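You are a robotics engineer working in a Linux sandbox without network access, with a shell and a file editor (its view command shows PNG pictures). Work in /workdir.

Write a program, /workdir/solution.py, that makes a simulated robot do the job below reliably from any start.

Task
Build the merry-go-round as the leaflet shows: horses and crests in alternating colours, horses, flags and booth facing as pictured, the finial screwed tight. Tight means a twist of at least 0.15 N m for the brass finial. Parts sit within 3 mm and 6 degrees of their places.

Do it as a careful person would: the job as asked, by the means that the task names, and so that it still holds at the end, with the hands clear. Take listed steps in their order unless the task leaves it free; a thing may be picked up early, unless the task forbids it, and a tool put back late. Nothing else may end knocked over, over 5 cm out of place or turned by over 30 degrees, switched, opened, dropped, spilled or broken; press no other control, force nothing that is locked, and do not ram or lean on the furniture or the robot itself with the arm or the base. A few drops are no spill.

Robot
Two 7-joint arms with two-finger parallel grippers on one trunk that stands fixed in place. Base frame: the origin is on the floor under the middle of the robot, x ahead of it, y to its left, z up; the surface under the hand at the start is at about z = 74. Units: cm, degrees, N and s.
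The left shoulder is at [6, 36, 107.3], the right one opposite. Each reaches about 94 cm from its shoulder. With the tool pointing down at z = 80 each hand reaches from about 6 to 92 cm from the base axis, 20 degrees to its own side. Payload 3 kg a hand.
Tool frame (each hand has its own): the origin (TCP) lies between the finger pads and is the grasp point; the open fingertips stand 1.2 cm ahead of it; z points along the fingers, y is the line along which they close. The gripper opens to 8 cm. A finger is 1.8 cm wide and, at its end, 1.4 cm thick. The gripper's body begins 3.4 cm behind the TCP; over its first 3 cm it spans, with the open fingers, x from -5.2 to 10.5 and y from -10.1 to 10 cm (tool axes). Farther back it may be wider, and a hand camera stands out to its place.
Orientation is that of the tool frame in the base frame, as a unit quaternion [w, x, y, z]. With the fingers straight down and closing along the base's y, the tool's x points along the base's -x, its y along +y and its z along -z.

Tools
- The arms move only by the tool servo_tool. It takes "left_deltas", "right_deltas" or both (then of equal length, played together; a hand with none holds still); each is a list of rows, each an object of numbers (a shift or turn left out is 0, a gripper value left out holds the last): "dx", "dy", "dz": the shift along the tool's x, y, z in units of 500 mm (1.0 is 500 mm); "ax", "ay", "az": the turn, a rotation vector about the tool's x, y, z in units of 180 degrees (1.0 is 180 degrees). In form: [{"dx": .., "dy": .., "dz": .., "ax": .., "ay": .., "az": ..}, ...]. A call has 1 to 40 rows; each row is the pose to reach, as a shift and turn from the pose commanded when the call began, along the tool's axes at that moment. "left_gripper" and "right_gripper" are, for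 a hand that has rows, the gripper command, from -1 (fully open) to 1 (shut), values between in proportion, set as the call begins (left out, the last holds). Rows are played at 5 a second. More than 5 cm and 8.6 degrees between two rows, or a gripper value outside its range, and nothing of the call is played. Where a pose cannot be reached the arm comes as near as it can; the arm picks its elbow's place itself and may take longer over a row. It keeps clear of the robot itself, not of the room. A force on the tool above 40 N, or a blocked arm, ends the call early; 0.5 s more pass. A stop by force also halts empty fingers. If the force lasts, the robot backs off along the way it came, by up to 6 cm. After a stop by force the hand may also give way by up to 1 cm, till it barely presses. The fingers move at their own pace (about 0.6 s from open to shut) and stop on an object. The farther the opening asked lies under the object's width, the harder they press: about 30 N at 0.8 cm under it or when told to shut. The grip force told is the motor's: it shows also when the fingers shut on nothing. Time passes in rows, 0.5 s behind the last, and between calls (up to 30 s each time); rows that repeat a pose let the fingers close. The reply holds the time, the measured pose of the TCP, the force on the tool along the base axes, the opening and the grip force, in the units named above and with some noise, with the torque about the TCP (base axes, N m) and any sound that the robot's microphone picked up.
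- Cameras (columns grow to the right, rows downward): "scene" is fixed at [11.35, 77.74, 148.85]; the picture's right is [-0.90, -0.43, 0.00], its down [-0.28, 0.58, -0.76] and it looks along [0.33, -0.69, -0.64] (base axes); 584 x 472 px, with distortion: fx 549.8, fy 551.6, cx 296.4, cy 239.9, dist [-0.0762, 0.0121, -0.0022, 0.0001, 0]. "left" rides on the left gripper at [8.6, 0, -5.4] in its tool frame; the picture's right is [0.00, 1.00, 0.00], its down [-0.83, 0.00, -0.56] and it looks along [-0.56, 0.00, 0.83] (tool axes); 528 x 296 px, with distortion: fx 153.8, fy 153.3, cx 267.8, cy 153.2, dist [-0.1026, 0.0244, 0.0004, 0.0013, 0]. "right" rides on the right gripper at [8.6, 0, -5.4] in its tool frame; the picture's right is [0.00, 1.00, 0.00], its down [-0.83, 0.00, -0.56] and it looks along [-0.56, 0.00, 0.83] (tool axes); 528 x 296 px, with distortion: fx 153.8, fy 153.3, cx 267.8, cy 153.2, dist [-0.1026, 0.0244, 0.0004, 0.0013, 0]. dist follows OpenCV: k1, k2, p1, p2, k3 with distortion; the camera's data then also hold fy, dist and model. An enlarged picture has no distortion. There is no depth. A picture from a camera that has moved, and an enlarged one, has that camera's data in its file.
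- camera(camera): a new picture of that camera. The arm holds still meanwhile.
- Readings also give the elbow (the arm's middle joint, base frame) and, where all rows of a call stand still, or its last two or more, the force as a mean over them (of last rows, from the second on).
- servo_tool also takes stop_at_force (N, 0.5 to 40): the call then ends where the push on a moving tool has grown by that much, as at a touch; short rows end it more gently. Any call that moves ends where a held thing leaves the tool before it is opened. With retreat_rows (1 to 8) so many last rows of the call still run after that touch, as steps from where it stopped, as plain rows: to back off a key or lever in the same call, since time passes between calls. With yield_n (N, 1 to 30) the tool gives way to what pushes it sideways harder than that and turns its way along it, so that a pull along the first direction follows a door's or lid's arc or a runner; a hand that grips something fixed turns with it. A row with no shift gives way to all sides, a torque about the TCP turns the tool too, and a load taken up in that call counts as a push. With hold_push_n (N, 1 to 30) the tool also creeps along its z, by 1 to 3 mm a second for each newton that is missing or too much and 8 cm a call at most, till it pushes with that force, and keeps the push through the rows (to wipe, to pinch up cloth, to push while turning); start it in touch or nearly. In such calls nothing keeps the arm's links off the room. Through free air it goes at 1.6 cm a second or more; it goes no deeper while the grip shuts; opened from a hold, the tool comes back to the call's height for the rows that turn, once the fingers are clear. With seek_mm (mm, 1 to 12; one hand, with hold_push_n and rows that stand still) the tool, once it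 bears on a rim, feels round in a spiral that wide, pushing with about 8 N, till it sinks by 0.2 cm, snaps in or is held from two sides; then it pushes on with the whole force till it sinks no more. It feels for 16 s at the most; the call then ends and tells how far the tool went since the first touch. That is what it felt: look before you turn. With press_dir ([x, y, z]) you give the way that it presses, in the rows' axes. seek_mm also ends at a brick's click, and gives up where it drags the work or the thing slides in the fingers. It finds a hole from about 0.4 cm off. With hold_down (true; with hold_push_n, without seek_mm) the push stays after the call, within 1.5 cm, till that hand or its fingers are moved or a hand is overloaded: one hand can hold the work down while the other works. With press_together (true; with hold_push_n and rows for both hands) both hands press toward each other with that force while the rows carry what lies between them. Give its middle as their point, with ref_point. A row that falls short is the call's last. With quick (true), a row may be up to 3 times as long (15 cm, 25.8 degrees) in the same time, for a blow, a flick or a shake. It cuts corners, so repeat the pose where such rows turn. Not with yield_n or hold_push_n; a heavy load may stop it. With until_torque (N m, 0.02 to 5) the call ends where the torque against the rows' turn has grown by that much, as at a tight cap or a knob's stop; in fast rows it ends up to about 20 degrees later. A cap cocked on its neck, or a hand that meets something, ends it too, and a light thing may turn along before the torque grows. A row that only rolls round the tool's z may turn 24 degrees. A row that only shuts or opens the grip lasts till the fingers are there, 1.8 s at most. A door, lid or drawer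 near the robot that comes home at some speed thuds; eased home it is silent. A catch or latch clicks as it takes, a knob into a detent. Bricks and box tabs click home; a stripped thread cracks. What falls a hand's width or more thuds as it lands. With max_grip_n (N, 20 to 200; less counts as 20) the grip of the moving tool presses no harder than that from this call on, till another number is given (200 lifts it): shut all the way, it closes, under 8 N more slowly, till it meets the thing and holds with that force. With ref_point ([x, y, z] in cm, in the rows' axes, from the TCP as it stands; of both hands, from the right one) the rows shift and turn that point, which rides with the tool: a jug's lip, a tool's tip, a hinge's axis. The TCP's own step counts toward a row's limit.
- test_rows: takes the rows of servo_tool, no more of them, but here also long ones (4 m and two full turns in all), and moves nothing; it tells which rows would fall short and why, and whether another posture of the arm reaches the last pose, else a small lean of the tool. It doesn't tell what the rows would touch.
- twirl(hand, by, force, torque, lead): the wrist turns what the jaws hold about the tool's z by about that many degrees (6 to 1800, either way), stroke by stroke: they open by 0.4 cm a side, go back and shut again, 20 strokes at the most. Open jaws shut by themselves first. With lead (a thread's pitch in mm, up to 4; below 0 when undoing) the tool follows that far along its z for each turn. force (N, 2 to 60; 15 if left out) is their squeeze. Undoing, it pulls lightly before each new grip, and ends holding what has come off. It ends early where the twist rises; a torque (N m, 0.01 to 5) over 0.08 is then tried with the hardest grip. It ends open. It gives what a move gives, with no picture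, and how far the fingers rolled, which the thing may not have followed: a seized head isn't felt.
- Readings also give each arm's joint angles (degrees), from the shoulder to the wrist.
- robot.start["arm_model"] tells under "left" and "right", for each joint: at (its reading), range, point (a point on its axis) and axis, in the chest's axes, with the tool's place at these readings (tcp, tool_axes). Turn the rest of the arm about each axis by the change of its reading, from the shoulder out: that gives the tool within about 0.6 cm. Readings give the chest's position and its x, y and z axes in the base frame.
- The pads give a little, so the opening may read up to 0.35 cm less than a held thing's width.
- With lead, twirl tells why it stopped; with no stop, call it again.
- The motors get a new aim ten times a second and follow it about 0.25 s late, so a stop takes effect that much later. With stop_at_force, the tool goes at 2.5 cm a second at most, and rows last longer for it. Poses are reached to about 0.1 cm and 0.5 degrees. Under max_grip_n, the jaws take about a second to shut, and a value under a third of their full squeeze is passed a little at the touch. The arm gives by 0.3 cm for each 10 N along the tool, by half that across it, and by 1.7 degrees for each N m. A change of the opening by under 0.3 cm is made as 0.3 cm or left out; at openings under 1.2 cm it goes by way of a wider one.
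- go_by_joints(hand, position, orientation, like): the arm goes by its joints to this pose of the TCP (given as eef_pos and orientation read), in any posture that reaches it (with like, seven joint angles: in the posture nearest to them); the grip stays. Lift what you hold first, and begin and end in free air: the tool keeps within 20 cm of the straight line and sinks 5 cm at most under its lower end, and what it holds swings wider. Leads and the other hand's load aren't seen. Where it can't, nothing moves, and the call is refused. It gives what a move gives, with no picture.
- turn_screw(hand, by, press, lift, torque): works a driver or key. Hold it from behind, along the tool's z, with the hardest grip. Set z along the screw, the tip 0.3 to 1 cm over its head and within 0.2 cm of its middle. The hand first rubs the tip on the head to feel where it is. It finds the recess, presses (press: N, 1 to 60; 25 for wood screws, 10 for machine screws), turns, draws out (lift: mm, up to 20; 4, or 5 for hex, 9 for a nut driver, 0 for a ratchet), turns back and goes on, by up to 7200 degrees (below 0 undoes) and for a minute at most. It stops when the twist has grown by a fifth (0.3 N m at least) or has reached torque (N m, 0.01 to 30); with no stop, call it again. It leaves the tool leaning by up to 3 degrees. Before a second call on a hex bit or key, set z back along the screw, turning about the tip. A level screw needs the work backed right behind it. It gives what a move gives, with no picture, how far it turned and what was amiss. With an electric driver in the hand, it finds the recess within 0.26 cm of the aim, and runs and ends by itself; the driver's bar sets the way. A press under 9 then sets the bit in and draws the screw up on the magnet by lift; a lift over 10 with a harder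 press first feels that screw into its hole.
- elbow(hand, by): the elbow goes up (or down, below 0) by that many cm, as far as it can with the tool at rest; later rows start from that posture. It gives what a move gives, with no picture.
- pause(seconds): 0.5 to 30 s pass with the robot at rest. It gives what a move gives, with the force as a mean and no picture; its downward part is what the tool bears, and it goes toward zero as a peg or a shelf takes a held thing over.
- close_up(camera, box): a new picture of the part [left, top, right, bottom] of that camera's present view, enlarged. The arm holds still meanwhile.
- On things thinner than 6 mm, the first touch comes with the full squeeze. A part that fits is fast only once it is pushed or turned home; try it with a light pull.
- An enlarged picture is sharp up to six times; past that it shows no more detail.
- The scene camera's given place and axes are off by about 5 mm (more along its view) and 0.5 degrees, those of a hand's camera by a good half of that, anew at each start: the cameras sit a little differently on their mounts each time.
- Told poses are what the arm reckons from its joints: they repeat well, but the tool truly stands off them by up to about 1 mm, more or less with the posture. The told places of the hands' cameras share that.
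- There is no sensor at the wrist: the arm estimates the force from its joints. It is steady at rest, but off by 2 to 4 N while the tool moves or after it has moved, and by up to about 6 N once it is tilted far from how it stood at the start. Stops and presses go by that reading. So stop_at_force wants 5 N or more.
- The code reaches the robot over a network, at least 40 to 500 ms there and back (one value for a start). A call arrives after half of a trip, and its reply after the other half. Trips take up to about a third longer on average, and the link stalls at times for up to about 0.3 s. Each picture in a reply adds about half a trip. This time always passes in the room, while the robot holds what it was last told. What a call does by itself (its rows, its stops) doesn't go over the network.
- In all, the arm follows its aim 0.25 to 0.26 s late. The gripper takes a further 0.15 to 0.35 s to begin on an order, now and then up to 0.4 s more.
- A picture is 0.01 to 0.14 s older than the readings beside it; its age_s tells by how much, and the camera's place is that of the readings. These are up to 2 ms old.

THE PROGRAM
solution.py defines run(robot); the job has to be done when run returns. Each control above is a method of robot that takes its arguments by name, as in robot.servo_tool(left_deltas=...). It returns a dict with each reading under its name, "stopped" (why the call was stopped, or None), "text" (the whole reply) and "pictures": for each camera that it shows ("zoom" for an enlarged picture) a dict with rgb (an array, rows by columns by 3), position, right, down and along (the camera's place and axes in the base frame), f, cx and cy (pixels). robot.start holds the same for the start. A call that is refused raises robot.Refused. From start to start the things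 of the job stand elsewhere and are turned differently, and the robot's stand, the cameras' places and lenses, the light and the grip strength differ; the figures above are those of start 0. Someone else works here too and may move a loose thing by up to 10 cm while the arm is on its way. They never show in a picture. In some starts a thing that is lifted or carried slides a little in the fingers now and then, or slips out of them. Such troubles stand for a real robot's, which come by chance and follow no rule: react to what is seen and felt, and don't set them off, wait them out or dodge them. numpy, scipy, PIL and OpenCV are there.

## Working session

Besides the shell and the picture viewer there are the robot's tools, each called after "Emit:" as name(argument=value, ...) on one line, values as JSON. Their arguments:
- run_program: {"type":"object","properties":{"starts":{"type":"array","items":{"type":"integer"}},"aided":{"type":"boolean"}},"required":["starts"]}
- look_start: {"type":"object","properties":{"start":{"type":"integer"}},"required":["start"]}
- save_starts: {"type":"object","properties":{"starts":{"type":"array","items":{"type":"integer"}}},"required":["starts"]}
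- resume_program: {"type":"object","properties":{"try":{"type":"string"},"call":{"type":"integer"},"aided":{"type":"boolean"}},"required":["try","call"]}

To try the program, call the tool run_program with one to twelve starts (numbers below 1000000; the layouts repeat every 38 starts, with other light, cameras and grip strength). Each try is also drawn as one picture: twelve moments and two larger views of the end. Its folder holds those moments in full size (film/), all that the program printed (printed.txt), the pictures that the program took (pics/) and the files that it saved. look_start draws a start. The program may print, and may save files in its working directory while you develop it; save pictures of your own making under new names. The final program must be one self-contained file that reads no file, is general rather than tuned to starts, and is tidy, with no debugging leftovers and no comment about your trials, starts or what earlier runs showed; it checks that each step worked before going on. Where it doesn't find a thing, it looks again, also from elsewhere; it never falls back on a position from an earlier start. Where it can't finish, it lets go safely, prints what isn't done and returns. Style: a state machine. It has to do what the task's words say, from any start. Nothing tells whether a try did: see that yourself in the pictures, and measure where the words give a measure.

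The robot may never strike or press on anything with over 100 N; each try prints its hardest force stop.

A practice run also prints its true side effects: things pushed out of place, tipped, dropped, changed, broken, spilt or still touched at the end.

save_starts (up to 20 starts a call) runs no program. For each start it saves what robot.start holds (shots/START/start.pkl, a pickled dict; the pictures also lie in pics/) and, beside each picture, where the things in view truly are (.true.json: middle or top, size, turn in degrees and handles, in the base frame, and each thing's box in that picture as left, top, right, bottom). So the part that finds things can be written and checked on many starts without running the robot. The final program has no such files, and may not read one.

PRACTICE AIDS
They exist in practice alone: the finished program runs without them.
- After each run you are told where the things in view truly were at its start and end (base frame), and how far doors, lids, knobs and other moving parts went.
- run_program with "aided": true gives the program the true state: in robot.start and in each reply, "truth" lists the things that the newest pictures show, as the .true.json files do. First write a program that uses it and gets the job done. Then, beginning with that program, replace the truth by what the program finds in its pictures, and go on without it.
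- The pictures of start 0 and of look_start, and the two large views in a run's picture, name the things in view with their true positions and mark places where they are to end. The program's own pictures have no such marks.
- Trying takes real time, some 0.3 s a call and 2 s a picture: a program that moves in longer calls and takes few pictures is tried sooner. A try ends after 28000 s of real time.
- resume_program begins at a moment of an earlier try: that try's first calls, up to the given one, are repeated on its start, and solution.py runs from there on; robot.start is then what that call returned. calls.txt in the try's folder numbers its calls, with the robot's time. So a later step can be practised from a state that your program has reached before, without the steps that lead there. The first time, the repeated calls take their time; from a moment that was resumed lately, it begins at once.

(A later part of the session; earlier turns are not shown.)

View /workdir/pics/a.png

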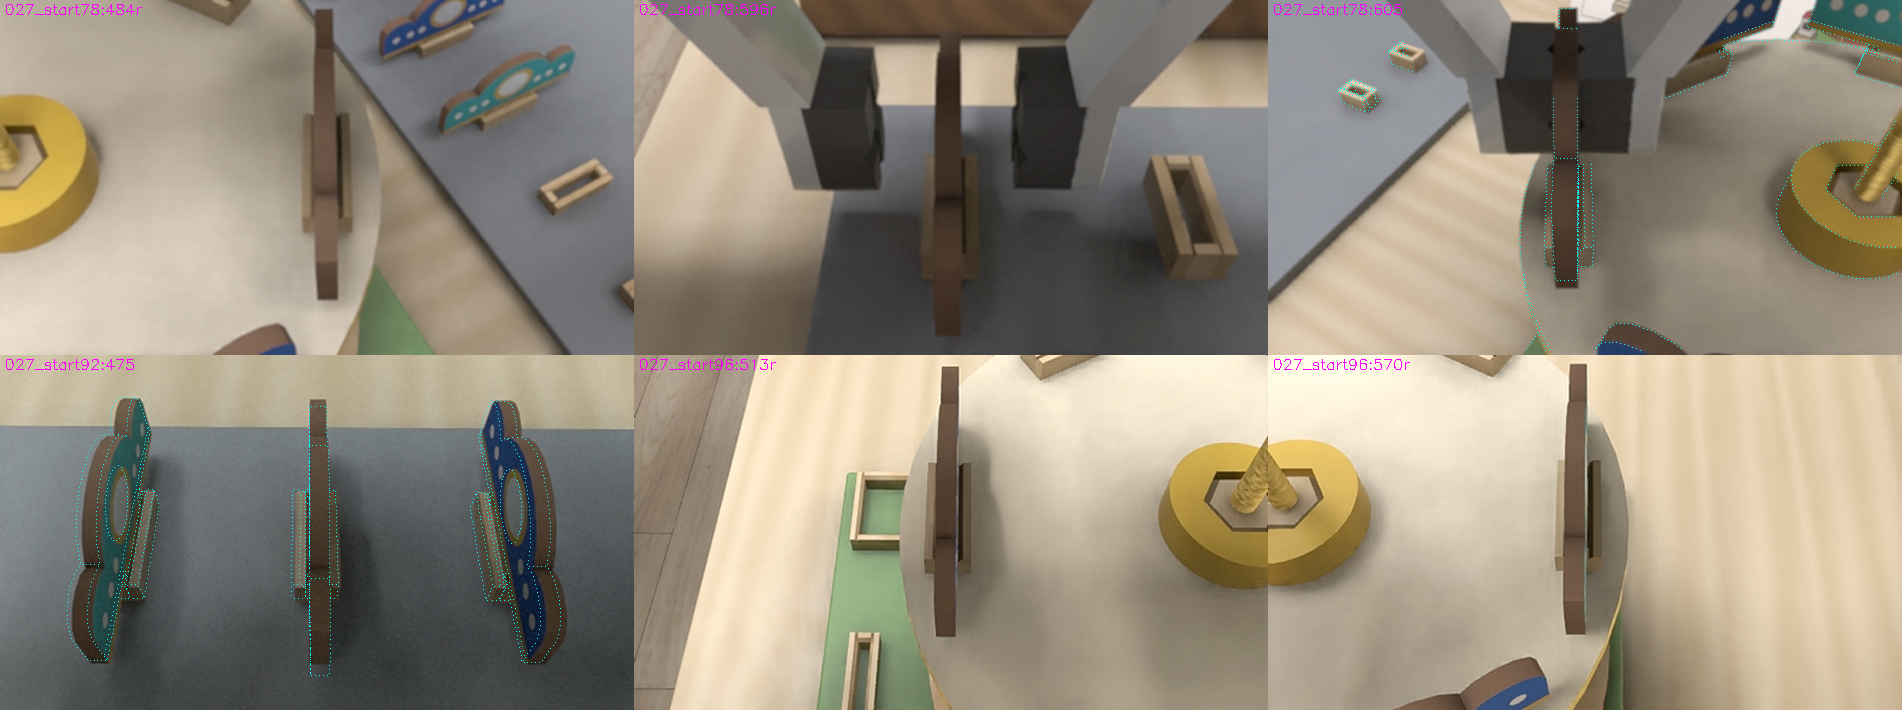

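```bash
cd /workdir; cat src/15_parts.py src/20_fit.py
```

```text
# ---------------------------------------------------------------- the parts

def pointing_down(x, y, z, yaw=0.0, lean=0.0):
    """The tool at a point, its camera towards -x at yaw 0; a lean lowers the camera."""
    return standing(x, y, z, yaw) @ turn(y=180 - lean)


@dataclass
class Grip:
    """The tool's pose in a part's frame. A loose grip serves only to stand the part up."""
    pose: np.ndarray
    width: float
    cost: float
    loose: bool


def grips(point, width, yaws, leans=(0,), backs=(0.0,), loose=False):
    """Grips with the pads' middle at a point, or drawn back from it to keep off the table."""
    return [Grip(pointing_down(*point, yaw, lean) @ shift(z=-0.4 - back), width,
                 abs(lean) / 40 + 2 * back, loose) for yaw, lean, back in product(yaws, leans, backs)]


def lengthwise(length):
    """Loose grips on both ends of a part that lies on its side."""
    return [Grip(turn(x=-90) @ grip.pose, length, grip.cost, True)
            for grip in grips((0, -length / 2, 0), length, BY_FACES, (-40, -20, 0, 20), (0, 0.6))]


def by_edges(x, z, width, thickness, leans, loose=False):
    """Grips on a flat part that lies on its face, with the pads all but touching the table."""
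    def offset(yaw, lean):
        reach = 0.45 * (1 + abs(np.cos(np.radians(lean))) + abs(np.sin(np.radians(lean))))
        return np.sign(lean * (yaw - 180)) * (reach + 0.05 - thickness / 2)

    return [Grip(pointing_down(x, offset(yaw, lean), z, yaw, lean) @ shift(z=-0.4), width, 3.0, loose)
            for yaw in BY_ENDS for lean in leans]


def pole_grips(lean):
    """Grips on a flag's pole, so low that the finger comes away under the pennant."""
    height = min(5.38 - 1.5 / np.sin(np.radians(abs(lean))), 3.6)
    return grips((-0.65, 0, height), 0.5, BY_ENDS, (lean,), (0, 0.4))


@dataclass(eq=False)
class Kind:
    """What is known of a sort of thing before it is seen."""
    name: str
    shape: Shape
    period: float = 360.0        # the turn after which it looks the same
    grips: list = field(default_factory=list)
    entry: float = 0.0           # how far above its seat it comes free
    holder: "Kind" = None
    falls: bool = False          # whether it can lie on its side
    doubts: tuple = (0,)         # turns after which it looks nearly the same
    marks: tuple = tuple(PAINTS)  # the paints by which it is looked for

    def rests(self):
        """Its poses at rest with its middle over the origin, the upright one first."""
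        poses = [turn(x=tilt) @ shift(*-self.shape.middle) for tilt in (0, 88)[:1 + self.falls]]
        return [raised(pose, -self.shape.lowest(pose)) for pose in poses]

    def alike(self, pose):
        return [pose @ turn(z=angle) for angle in np.arange(0, 360, self.period)]

    def mistakable(self, pose):
        poses = [pose @ turn(z=angle) for angle in self.doubts]
        return [raised(other, self.shape.lowest(pose) - self.shape.lowest(other)) for other in poses]


def plinth_shape():
    peg = loft((hexagon(2.0), 2.2), (hexagon(2.0), 5.6), (hexagon(1.7), 5.8), crease=0.4)
    sockets = [socket(2.66, 2.06, 0.98).at(BOOTH_SEAT)] + [socket(2.44, 0.44, 0.98).at(s) for s in FLAG_SEATS]
    lawn = [p for p in grid(np.linspace(-7, 7, 6), np.linspace(-7.5, 6.5, 6)) if norm(p) > 5]
    return (prism(rectangle(-8.48, 8.48, -11.48, 8.07), 0, 1.6, crease=0.5) + peg + joined(sockets)
            + lathe((4.23, 1.6), (4.23, 2.2), count=48) + dabs("wood", ring(3.2, 12), 2.2)
            + dabs("green", lawn + [(-2.8, -10.5), (-2.8, -9)], 1.6))


def disc_shape(radius, thickness, hub_radius, height, hole, paint, socket_shape):
    return (lathe((radius, 0), (radius, thickness), count=72) + sixfold(socket_shape)
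            + lathe((hub_radius, thickness), (hub_radius, height)) + line(hexagon(hole), height)
            + dabs(paint, ring(hub_radius - 0.3, 12), height)
            + dabs(paint, ring(hub_radius, 12), (thickness + height) / 2)
            + dabs("wood", np.r_[ring(3.5, 6), ring(radius - 1, 6)], thickness))


def canopy_shape():
    slope = shift(5.8, 0, 0.4) @ turn(y=25.5)
    seam = line([(0, 0), (-4.85, 0)], closed=False).at(slope)
    stripe = dabs("red", [(-0.8, 0), (-2.5, 0)]).at(turn(z=15) @ slope)
    return (lathe((5.8, 0), (5.8, 0.4), (1.4, 2.5), (1.4, 3.5), count=48) + line(ring(0.36, 12), 3.5)
            + sixfold(seam + seam.at(turn(z=30)) + stripe) + dabs("red", ring(0.9, 6), 3.5)
            + sixfold(dabs("grey", [(-0.8, 0), (-2.5, 0)]).at(turn(z=45) @ slope)))


def column_shape():
    head = loft((hexagon(1.6), 6.4), (hexagon(1.6), 7.7), (hexagon(1.25), 7.9), crease=0.6)
    bands = [lathe((1.71, z - 0.18), (1.71, z + 0.18)) for z in (2.0, 3.9, 5.8)]
    return (lathe((1.7, 0), (1.7, 6.4)) + head + joined(bands)
            + lathe((0.3, 7.9), (0.3, 11.0), (0.18, 11.1), count=12, crease=0)
            + joined(dabs("yellow", ring(1.7, 12), z) for z in (1.0, 2.95, 4.85))
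            + dabs("yellow", ring(1.35, 6), 6.4))


def horse_shape(coat):
    outline = [
        (-0.45, 0), (0.45, 0), (0.6, 0.15), (0.6, 0.96), (0.3, 0.96), (0.3, 2.88), (0.97, 3.03),
        (1.75, 2.8), (1.63, 2.1), (1.94, 2.05), (2.07, 3.05), (1.42, 3.3), (1.48, 3.66),
        (1.79, 4.51), (2.21, 4.31), (2.43, 4.6), (1.58, 5.6), (1.48, 5.27), (1.34, 5.29),
        (0.87, 4.21), (0.3, 4.34), (0.3, 7.8), (-0.3, 7.8), (-0.3, 4.34), (-0.8, 4.25),
        (-1.38, 3.93), (-1.39, 4.01), (-1.95, 4.01), (-2.29, 3.23), (-2.09, 2.85), (-1.51, 3.51),
        (-1.38, 3.25), (-1.67, 2.35), (-2.29, 1.79), (-2.07, 1.55), (-1.35, 2.08), (-0.72, 2.96),
        (-0.3, 2.89), (-0.3, 0.96), (-0.6, 0.96), (-0.6, 0.15)]
    hide = [(-1.0, 3.7), (-1.1, 3.2), (-1.3, 2.6), (-0.6, 3.25), (0, 3.1), (0.6, 3.25), (1.0, 3.5),
            (1.1, 3.9), (1.4, 4.4), (1.6, 4.8)]
    return cut_out(outline, 0.6, dabs(coat, hide) + dabs("yellow", [(0, z) for z in (2.1, 5.0, 5.7, 6.4, 7.1)]))


def crest_shape(paint):
    outline = mirrored([(0.85, 0), (1.0, 0.15), (1.0, 0.75), (3.2, 0.75), (3.2, 1.85), (3.07, 2.2),
                        (2.8, 2.42), (2.4, 2.5), (2.0, 2.42), (1.72, 2.25), (1.45, 2.67),
                        (1.03, 2.96), (0.55, 3.14), (0, 3.2)])
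    oval = line(ring(1, 16) * (0.9, 0.76) + (0, 2.0)) + line([(-3.2, 0.96), (3.2, 0.96)], closed=False)
    ground = mirrored([(2.9, 1.2), (2.2, 1.2), (1.3, 1.17), (2.4, 2.1), (1.3, 2.2), (0.9, 2.7)])
    return cut_out(outline, 0.4, oval + dabs(paint, ground))


def flag_shape():
    outline = [(-1.1, 0), (1.1, 0), (1.2, 0.1), (1.2, 0.94), (-0.4, 0.94), (-0.4, 5.2), (2.1, 6.1),
               (-0.4, 7.0), (-0.4, 7.2), (-0.9, 7.2), (-0.9, 0.94), (-1.2, 0.94), (-1.2, 0.1)]
    return cut_out(outline, 0.4, line([(-0.4, 5.2), (-0.4, 7.0)], closed=False)
                   + dabs("brown", [(0, 5.7), (0, 6.1), (0, 6.5), (0.6, 6.1), (1.2, 6.1)])
                   + dabs("yellow", [(-0.65, z) for z in (2, 3.5, 5, 6.5)]))


def booth_shape():
    body = prism(centred(2.6, 2.0), 0, 3.75) + loft((centred(3.0, 2.4), 3.75), (centred(1.2, 0.02), 4.75), crease=0.6)
    pane = grid((-0.5, 0, 0.5), (2.1, 2.4, 2.7))
    window = line(rectangle(-0.8, 0.8, 1.85, 2.95), 1) + dabs("blue", pane, 1)
    walls = dabs("grey", pane, -1) + dabs("grey", [(0, 1)], 1) + joined(
        dabs("grey", pane[::2], side).at(turn(y=90)) for side in (-1.3, 1.3))
    return (body + (window + walls).at(turn(x=90))
            + dabs("red", grid((-1.05, 0, 1.05), (-0.6, 0, 0.6)), 4.25) + dabs("red", centred(2.7, 2.05), 3.92))


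def finial_shape():
    return (lathe((0.9, 0), (0.9, 0.9), count=24) + lathe((1.29, 0.9), (1.29, 1.9), count=24)
            + lathe((1.1, 1.9), (0.89, 2.3), (0.6, 2.53), (0.3, 2.62), count=24, crease=0.5)
            + lathe((0.3, 2.62), (0.3, 2.93), (0.08, 3.32), count=12, crease=0)
            + dabs("yellow", ring(0.9, 6), 0.4) + dabs("yellow", ring(1.29, 8), 1.4)
            + dabs("yellow", ring(0.89, 6), 2.3))


def mat_shape():
    inside, outside = np.linspace(-12, 12, 5), np.linspace(-10, 10, 3)
    return (prism(centred(MAT_SIDE, MAT_SIDE), 0, MAT_HEIGHT, crease=0.3) + dabs("grey", grid(inside, inside), MAT_HEIGHT)
            + dabs("wood", np.r_[grid((-15.5, 15.5), outside), grid(outside, (-15.5, 15.5))]))


def leaflet_shape():
    plan = rectangle(9.4, 15.3, 1.3, 8.0)
    sheet = (prism(rectangle(-21, 21, 0, 29.7), -0.3, 0, crease=0.3) + line(plan)
             + dabs("green", [(12.3, 1.9), (14.6, 2), (-3, 2.4), (-17.5, 21.5), (-13.5, 21)])
             + dabs("grey", grid((-19.5, -10, 4.5, 19), (2, 6, 12))))
    return sheet.at(shift(z=0.7) @ turn(x=60)) + dabs("wood", grid(np.linspace(-18, 18, 7), (-2.5,)))


MAT_SIDE, MAT_HEIGHT = 27.6, 0.7
BOOTH_SEAT = shift(-6.2, -9.3, 1.6)
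FLAG_SEATS = shift(6.0, -9.9, 1.6), shift(0.8, -9.9, 1.6)
HORSE_SEATS = [turn(z=60 * k) @ shift(0, -5.4, 0.6) for k in range(6)]
CREST_SEATS = [turn(z=60 * k) @ shift(0, -6.8, 0.5) for k in range(6)]
ALL_ROUND, BY_FLATS, BY_ENDS, BY_FACES = range(0, 360, 15), range(30, 360, 60), (90, 270), (0, 180)
SLANTS, STEEP = (*range(-65, -25, 5), *range(25, 70, 5)), (-65, -60, 45, 50, 55, 60, 65)

MAT = Kind("mat", mat_shape(), 90)
LEAFLET = Kind("leaflet", leaflet_shape())
HORSE_HOLDER = Kind("horse holder", socket(1.24, 0.64, 0.9), 180)
CREST_HOLDER = Kind("crest holder", socket(2.04, 0.44, 0.7), 180)
FLAG_HOLDER = Kind("flag holder", socket(2.44, 0.44, 0.9), 180)
PLINTH = Kind("plinth", plinth_shape(), grips=grips((0, 0, 4.2), 2.0, BY_FLATS))
PLATFORM = Kind("platform", disc_shape(7.6, 0.6, 1.8, 2.2, 2.04, "red", HORSE_HOLDER.shape.at(HORSE_SEATS[0])),
                60, grips((0, 0, 1.7), 3.6, ALL_ROUND), entry=3.6)
DECK = Kind("upper deck", disc_shape(8.0, 0.5, 1.7, 1.6, 1.64, "yellow", CREST_HOLDER.shape.at(CREST_SEATS[0])),
            60, grips((0, 0, 1.55), 3.4, ALL_ROUND), entry=4.7)
CANOPY = Kind("canopy", canopy_shape(), 60, grips((0, 0, 3.4), 2.8, ALL_ROUND), entry=4.2)
COLUMN = Kind("column", column_shape(), 60,
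              grips((0, 0, 7.6), 1.6, BY_FLATS) + grips((0, 0, 5.0), 3.4, ALL_ROUND, (45, 50, 55), loose=True),
              entry=1.4, falls=True, doubts=(0, 15, 30, 45))
HORSES = [Kind(f"{name} horse", horse_shape(coat),
               grips=grips((0, 0, 6.85), 0.6, BY_ENDS) + grips((0, 0, 6.9), 0.6, BY_ENDS, SLANTS)
               + by_edges(0, 6.9, 0.6, 0.6, STEEP) + by_edges(0, 6.9, 0.6, 0.6, (-90, 90), loose=True),
               entry=0.9, holder=HORSE_HOLDER, falls=True, doubts=(0, 180))
          for name, coat in (("white", "grey"), ("brown", "brown"))]
CRESTS = [Kind(f"{paint} crest", crest_shape(paint), 180,
               grips((0, 0, 2.2), 0.4, BY_FACES) + grips((0, 0, 1.6), 6.4, BY_ENDS, loose=True)
               + grips((0, 0, 1.5), 6.4, BY_ENDS, SLANTS, (0.8,), loose=True)
               + by_edges(0, 1.7, 6.4, 0.4, (-90, *STEEP, 90), loose=True),
               entry=0.7, holder=CREST_HOLDER, falls=True) for paint in ("blue", "teal")]
FINIAL = Kind("finial", finial_shape(), 30,
              grips((0, 0, 1.45), 2.58, range(0, 360, 30)) + lengthwise(3.3)
              + grips((0, 0, 1.45), 2.58, BY_ENDS, (-90, *SLANTS, 90), (0, 0.2, 0.7), loose=True),
              entry=0.7, falls=True)
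BOOTH = Kind("booth", booth_shape(),
             grips=[grip for width, yaws in ((2.6, BY_ENDS), (2.0, BY_FACES))
                    for grip in grips((0, 0, 2.3), width, yaws, (0, *SLANTS), (0, 0.3, 0.9))
                    + grips((0, 0, 2.3), width, yaws, (-90, 90), (0.2, 0.8), loose=True)] + lengthwise(4.8),
             entry=1.0, falls=True, doubts=(0, 90, 180, 270), marks=("red",))
FLAG = Kind("flag", flag_shape(),
            grips=[grip for lean in SLANTS if abs(lean) >= 30 for grip in pole_grips(lean)]
            + by_edges(-0.65, 3.2, 0.5, 0.4, STEEP) + by_edges(-0.65, 3.2, 0.5, 0.4, (-90, 90), loose=True),
            entry=1.0, holder=FLAG_HOLDER, falls=True, doubts=(0, 180))

DISCS = PLATFORM, DECK, CANOPY

# The kinds of one form, with their number, by the side of the plinth on which they are laid out.
KIT = {"left": [([MAT], 1), ([PLATFORM], 1), ([CANOPY], 1), (HORSES, 6)],
       "right": [([MAT], 1), ([DECK], 1), ([COLUMN], 1), (CRESTS, 6), ([FLAG], 2), ([BOOTH], 1), ([FINIAL], 1)]}


def family_of(kind):
    return next((kinds for kinds in (HORSES, CRESTS) if kind in kinds), [kind])


# ---------------------------------------------------------------- pictures

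FAINT_EDGE = 0.025


def hues(rgb):
    log = np.log(rgb.astype(np.float32) + 8)
    return log[..., ::2] - log[..., 1:2]


class View:
    """A picture with its lens, the pose of the hand that took it, and the camera's mount."""

    def __init__(self, picture, tool, mount, gap, cast=(0.0, 0.0)):
        self.rgb = np.ascontiguousarray(picture["rgb"])
        self.tool, self.mount, self.gap, self.cast = tool, mount, gap, np.float32(cast)
        self.focal = np.array([picture["f"], picture.get("fy", picture["f"])], float)
        self.centre = np.array([picture["cx"], picture["cy"]], float) - 0.5
        self.dist = np.array(picture.get("dist", np.zeros(5)), float)
        self.size = np.array(self.rgb.shape[1::-1])

    @property
    def camera(self):
        return self.tool @ self.mount

    @cached_property
    def log(self):
        return np.log(cv2.GaussianBlur(self.rgb.astype(np.float32), (0, 0), 0.6) + 20)

    @cached_property
    def pyramid(self):
        """At halving sizes: two channels for the way that edges run, then one for each paint."""
        smooth = cv2.GaussianBlur(self.log, (0, 0), 0.6)
        grey = smooth.mean(2, keepdims=True)
        smooth = np.concatenate([grey, 1.7 * (smooth - grey)], axis=2)
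        gx, gy = (cv2.Sobel(smooth, -1, *order, scale=0.125) for order in ((1, 0), (0, 1)))
        xx, xy, yy = (gx * gx).sum(2), (gx * gy).sum(2), (gy * gy).sum(2)
        edges = np.stack([xx - yy, 2 * xy], -1) / (xx + yy + 2 * FAINT_EDGE ** 2)[..., None]
        hue = hues(cv2.GaussianBlur(self.rgb, (0, 0), 0.7)) - self.cast
        off = np.stack([np.min([((hue - np.float32(h)) ** 2).sum(2) for h in samples], axis=0)
                        for samples in PAINTS.values()], -1)
        likeness = np.exp((off.min(2, keepdims=True) - off) / 0.02)
        levels = [np.concatenate([edges, likeness / likeness.sum(2, keepdims=True)], axis=2)]
        while len(levels) < 6:
            levels.append(cv2.pyrDown(levels[-1]))
        return levels

    def scale(self, point):
        """Pixels for each centimetre at a point."""
        return self.focal[0] / max(norm(carry(inv(self.camera), point)), 1.0)

    def level(self, point, blur):
        return int(np.clip(np.round(np.log2(max(blur * self.scale(point), 1))), 0, 5))

    def feature(self, level, pixels, channels):
        image = self.pyramid[level]
        column, row = np.moveaxis(np.rint(pixels / 2 ** level).astype(int), -1, 0)
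        return image[np.clip(row, 0, len(image) - 1), np.clip(column, 0, image.shape[1] - 1), channels]

    def project(self, points):
        in_camera = carry(inv(self.camera), points)
        flat = in_camera[..., :2] / np.maximum(in_camera[..., 2:], 1e-3)
        if self.dist.any():
            k1, k2, p1, p2, _ = self.dist
            x, y = flat[..., 0], flat[..., 1]
            r2 = np.minimum(x * x + y * y, 6.0)
            gain = 1 + k1 * r2 + k2 * r2 * r2
            flat = np.stack([x * gain + 2 * p1 * x * y + p2 * (r2 + 2 * x * x),
                             y * gain + 2 * p2 * x * y + p1 * (r2 + 2 * y * y)], -1)
        return flat * self.focal + self.centre

    def frames(self, points, margin=3):
        pixels = self.project(points)
        return ((pixels >= margin) & (pixels <= self.size - 1 - margin)).all(-1)

    def shows(self, points, triangles):
        """Which points are in the picture and not behind one of the triangles."""
        shown = self.frames(points)
        if shown.any() and len(triangles):
            to_camera = inv(self.camera)
            shown[shown] = ~hidden(carry(to_camera, points[shown]), carry(to_camera, triangles))
        return shown

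    def sample(self, pixels):
        return cv2.remap(self.log, pixels.astype(np.float32), None, cv2.INTER_LINEAR,
                         borderMode=cv2.BORDER_REPLICATE)


def scene_view(picture):
    camera = shift(*picture["position"])
    camera[:3, :3] = Rotation.from_matrix(np.c_[picture["right"], picture["down"], picture["along"]]).as_matrix()
    return View(picture, camera, np.eye(4), None)


def is_low(view):
    """Whether a camera looks so flat over the table that it tells distances badly."""
    return view.camera[2, 2] > -0.6


def rib_shift(before, after, local):
    """By how much the ribs of the finial, held at a pose in the hand, have turned between two views."""
    angles = np.radians(np.arange(-60, 60, 0.25))
    axis = carry(local, (0, 0, 1.4))
    points = np.array([axis + np.c_[1.27 * np.cos(angles), -1.27 * np.sin(angles), np.full(len(angles), z)]
                       for z in (-0.3, -0.1, 0.1, 0.3)])
    strips = [view.sample(view.project(carry(view.tool, points))).mean((0, 2)) for view in (before, after)]
    first, second = (strip - gaussian_filter1d(strip, 12) for strip in strips)
    return max(range(-8, 25), key=lambda step: first[40:-40] @ np.roll(second, -step)[40:-40]) / 4


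def hidden(points, triangles):
    """Which points lie behind a triangle, all given in the camera's frame."""
    flat, corners = points[:, :2] / points[:, 2:], triangles[..., :2] / np.maximum(triangles[..., 2:], 1e-3)
    triangles = triangles[((corners.max(1) >= flat.min(0)) & (corners.min(1) <= flat.max(0))).all(1)]
    planes = np.cross(np.roll(triangles, -1, axis=1), np.roll(triangles, -2, axis=1))
    volume = (triangles[:, 0] * planes[:, 0]).sum(1)
    usable = np.abs(volume) > 1e-6
    planes = (planes[usable] / volume[usable, None, None]).astype(np.float32)
    nearer = (points - 0.06 * unit(points)).astype(np.float32)
    u, v, w = (nearer @ planes[:, k].T for k in range(3))
    return ((np.minimum(np.minimum(u, v), w) > -1e-6) & (u + v + w > 1)).any(1)


# ---------------------------------------------------------------- fitting shapes to pictures

class Sight:
    """What a view shows of a shape at a pose: spots along its edges, and dabs of its paint."""

    STEP = 0.5

    def __init__(self, shape, pose, view, cover, spacing=4.0):
        self.view, self.pose = view, pose
        ends = carry(pose, shape.ends)
        rays = unit(ends.mean(1) - view.camera[:3, 3])
        facing = (shape.normals @ pose[:3, :3].T * rays[:, None]).sum(2) < 0
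        weight = np.where(facing.all(1), shape.crease, facing.any(1))
        length = np.linalg.norm(np.diff(view.project(ends), axis=1)[:, 0], axis=1)
        counts = ((weight > 0) & (length > 0.7)) * np.clip(np.round(length / spacing), 1, 150).astype(int)
        edge = np.repeat(np.arange(len(counts)), counts)
        share = (np.arange(len(edge)) - np.repeat(np.cumsum(counts) - counts, counts) + 0.5) / counts[edge]
        along = ends[edge, 1] - ends[edge, 0]
        points = np.concatenate([ends[edge, 0] + share[:, None] * along, carry(pose, shape.dabs)])
        shown = view.shows(points, np.concatenate([carry(pose, shape.triangles), cover]))
        on_edge, on_dab = shown[:len(edge)], shown[len(edge):]
        self.spots, self.dabs = points[:len(edge)][on_edge], points[len(edge):][on_dab]
        self.weight = (weight[edge] * np.minimum(length[edge] / counts[edge] / spacing, 1))[on_edge]
        self.paints = shape.paints[on_dab]
        self.pixels = view.project(self.spots)
        self.along = unit(view.project(self.spots + 0.01 * unit(along[on_edge])) - self.pixels)
        self.across = self.along[:, ::-1] * (-1, 1)

    def moves(self, points, poses):
        """How the points' pixels change as the shape takes each of these poses."""
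        local = carry(inv(self.pose), points)
        return np.array([self.view.project(carry(pose, local)) for pose in poses]) - self.view.project(points)

    def match(self, nudged, steps, blur):
        """Sums of edge and paint likeness for steps in the parameters that nudge the pose so."""
        view, count = self.view, len(self.spots)
        points = np.concatenate([self.spots, self.dabs])
        if not len(points):
            return np.zeros((2, len(steps)))
        pixels = view.project(points) + np.tensordot(steps, self.moves(points, nudged) / NUDGE, 1)
        level = view.level(points.mean(0), blur)
        x, y = self.across.T
        edges = (view.feature(level, pixels[:, :count], 0) @ (self.weight * (x * x - y * y))
                 + view.feature(level, pixels[:, :count], 1) @ (self.weight * 2 * x * y))
        paint = view.feature(max(level - 1, 0), pixels[:, count:], 2 + self.paints).sum(1)
        return np.array([edges * max(1, 2 ** level / 2.5), paint])

    def scan(self, reach):
        """Measures how strong an edge runs at each offset across the spots."""
        self.offsets = np.arange(-reach - 3, reach + 3.01, self.STEP)
        across = self.pixels[:, None] + self.offsets[:, None] * self.across[:, None]
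        profile = sum(self.view.sample(across + side * self.along[:, None]) for side in (-1.5, 0, 1.5)) / 3
        slope = gaussian_filter1d(profile, 1.0, axis=1, order=1, mode="nearest") / self.STEP
        grey = slope.mean(2, keepdims=True)
        self.strength = np.sqrt(grey[..., 0] ** 2 + 3 * ((slope - grey) ** 2).sum(2))

    def nearest_edges(self, expected, width):
        """For each spot the offset of a clear edge near the expected one, and its clearness."""
        strength = self.strength
        peak = np.zeros(strength.shape, bool)
        peak[:, 1:-1] = (strength[:, 1:-1] > strength[:, :-2]) & (strength[:, 1:-1] >= strength[:, 2:])
        clear = peak * strength ** 2 / (strength ** 2 + FAINT_EDGE ** 2)
        merit = clear * np.sqrt(strength) / (1 + ((self.offsets - expected[:, None]) / width) ** 2)
        rows, best = np.arange(len(peak)), np.clip(merit.argmax(1), 1, peak.shape[1] - 2)
        low, top, high = (strength[rows, best + k] for k in (-1, 0, 1))
        between = np.clip(0.5 * (low - high) / np.minimum(low - 2 * top + high, -1e-9), -0.5, 0.5)
        return self.offsets[best] + self.STEP * between, clear[rows, best]


NUDGE = 1e-3
RANDOM = np.random.default_rng(0)


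@dataclass
class Fit:
    """Parameters that put a shape on its picture, with the shares of edges and paint that agree."""
    values: np.ndarray = None
    edges: float = 0.0
    paint: float = 0.0
    support: float = 0.0
    dabs: int = 0
    pose: np.ndarray = None

    @property
    def merit(self):
        paint = (self.paint * self.dabs + 0.5) / (self.dabs + 1)
        return (self.edges + 0.5 * paint) * self.support / (self.support + 10)

    @property
    def is_sure(self):
        return self.edges > 0.62 and self.merit > 0.9

    @property
    def is_fair(self):
        return self.edges > 0.42 and self.merit > 0.62


def best(fits):
    return max(fits, key=lambda found: found.merit, default=Fit())


class Problem:
    """Shapes seen in views, as (shape, view, cover), whose poses follow from some parameters."""

    def __init__(self, sightings, poses_for, spread):
        self.sightings, self.poses_for, self.spread = sightings, poses_for, np.array(spread, float)

    def sights(self, values, spacing):
        """Each sight, with its poses for a small change of each parameter."""
        nudged = zip(*(self.poses_for(values + NUDGE * step) for step in np.eye(len(values))))
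        return [(Sight(shape, pose, view, cover, spacing), poses)
                for (shape, view, cover), pose, poses in zip(self.sightings, self.poses_for(values), nudged)]

    def best_step(self, values, steps, blur, penalty=0.0):
        sights = self.sights(values, 6.0)
        edges, paint = sum(sight.match(nudged, steps, blur) for sight, nudged in sights)
        scores = (edges / (sum(sight.weight.sum() for sight, _ in sights) + 15)
                  + 0.6 * paint / (sum(len(sight.dabs) for sight, _ in sights) + 3) - penalty)
        return values + steps[scores.argmax()], float(scores.max())

    def search(self, values, spread):
        """Narrows down on the best match by ever smaller random steps."""
        shape, view, _ = self.sightings[0]
        scale = view.scale(carry(self.poses_for(values)[0], shape.middle))
        spread = np.array(spread, float)
        while True:
            blur = 0.4 * norm(spread * np.repeat([1, np.radians(shape.radius) / 2], 3))
            steps = RANDOM.normal(size=(500, 6)) * spread * (np.arange(500) > 0)[:, None]
            values, _ = self.best_step(values, steps, blur, 0.003 * (((values + steps) / self.spread) ** 2).sum(1))
            spread *= 0.5
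            if blur * scale < 2:
                return values

    def adjust(self, values, reaches=(4, 2.5, 2)):
        """Draws the spots onto the edges near them by robust least squares."""
        for reach in reaches:
            sights = [(sight, nudged) for sight, nudged in self.sights(values, 4.0) if len(sight.spots)]
            if not sights:
                return Fit(values)
            slopes = np.concatenate([(s.moves(s.spots, nudged) * s.across).sum(2).T / NUDGE for s, nudged in sights])
            sights = [sight for sight, _ in sights]
            weight = np.concatenate([sight.weight for sight in sights])
            cuts = np.cumsum([len(sight.spots) for sight in sights])[:-1]
            for sight in sights:
                sight.scan(reach)
            step = np.zeros(len(values))
            for width in reach / 2 * np.linspace(1, 0.5, 5):
                expected = slopes @ step
                offset, clear = np.concatenate(
                    [s.nearest_edges(e, width) for s, e in zip(sights, np.split(expected, cuts))], axis=1)
                trust = 0.5 * weight * clear / (1 + ((offset - expected) / (0.6 * width)) ** 2) ** 2
                step = np.linalg.solve(slopes.T @ (slopes * trust[:, None]) + np.diag(self.spread ** -2),
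                                       slopes.T @ (trust * offset) - values / self.spread ** 2)
            values = values + step
        agreeing = (weight * clear * (np.abs(offset - slopes @ step) < 1)).sum()
        paint = np.concatenate([s.view.feature(0, s.view.project(s.dabs), 2 + s.paints) for s in sights])
        return Fit(values, agreeing / weight.sum(), paint.sum() / max(len(paint), 1), weight.sum(), len(paint))


def posing(sightings, pose, spread, frame=None):
    """The problem of one shape's pose, which may be off by a spread in the axes of a frame."""
    frame = shift(*carry(pose, sightings[0][0].middle)) if frame is None else frame
    local = inv(frame) @ pose
    return Problem(sightings, lambda values: [frame @ twist(values) @ local] * len(sightings), spread)


def fit(sightings, pose, spread, frame=None, tries=2):
    """The best fit from the given pose and from searches round it."""
    if not sightings:
        return Fit()
    problem, start = posing(sightings, pose, spread, frame), np.zeros(6)
    fits = [problem.adjust(start)]
    while len(fits) <= tries and (len(fits) == 1 or max(f.edges for f in fits) < 0.7):
        fits.append(problem.adjust(problem.search(start, problem.spread)))
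    found = best(fits)
    found.pose = problem.poses_for(found.values)[0]
    return found
```

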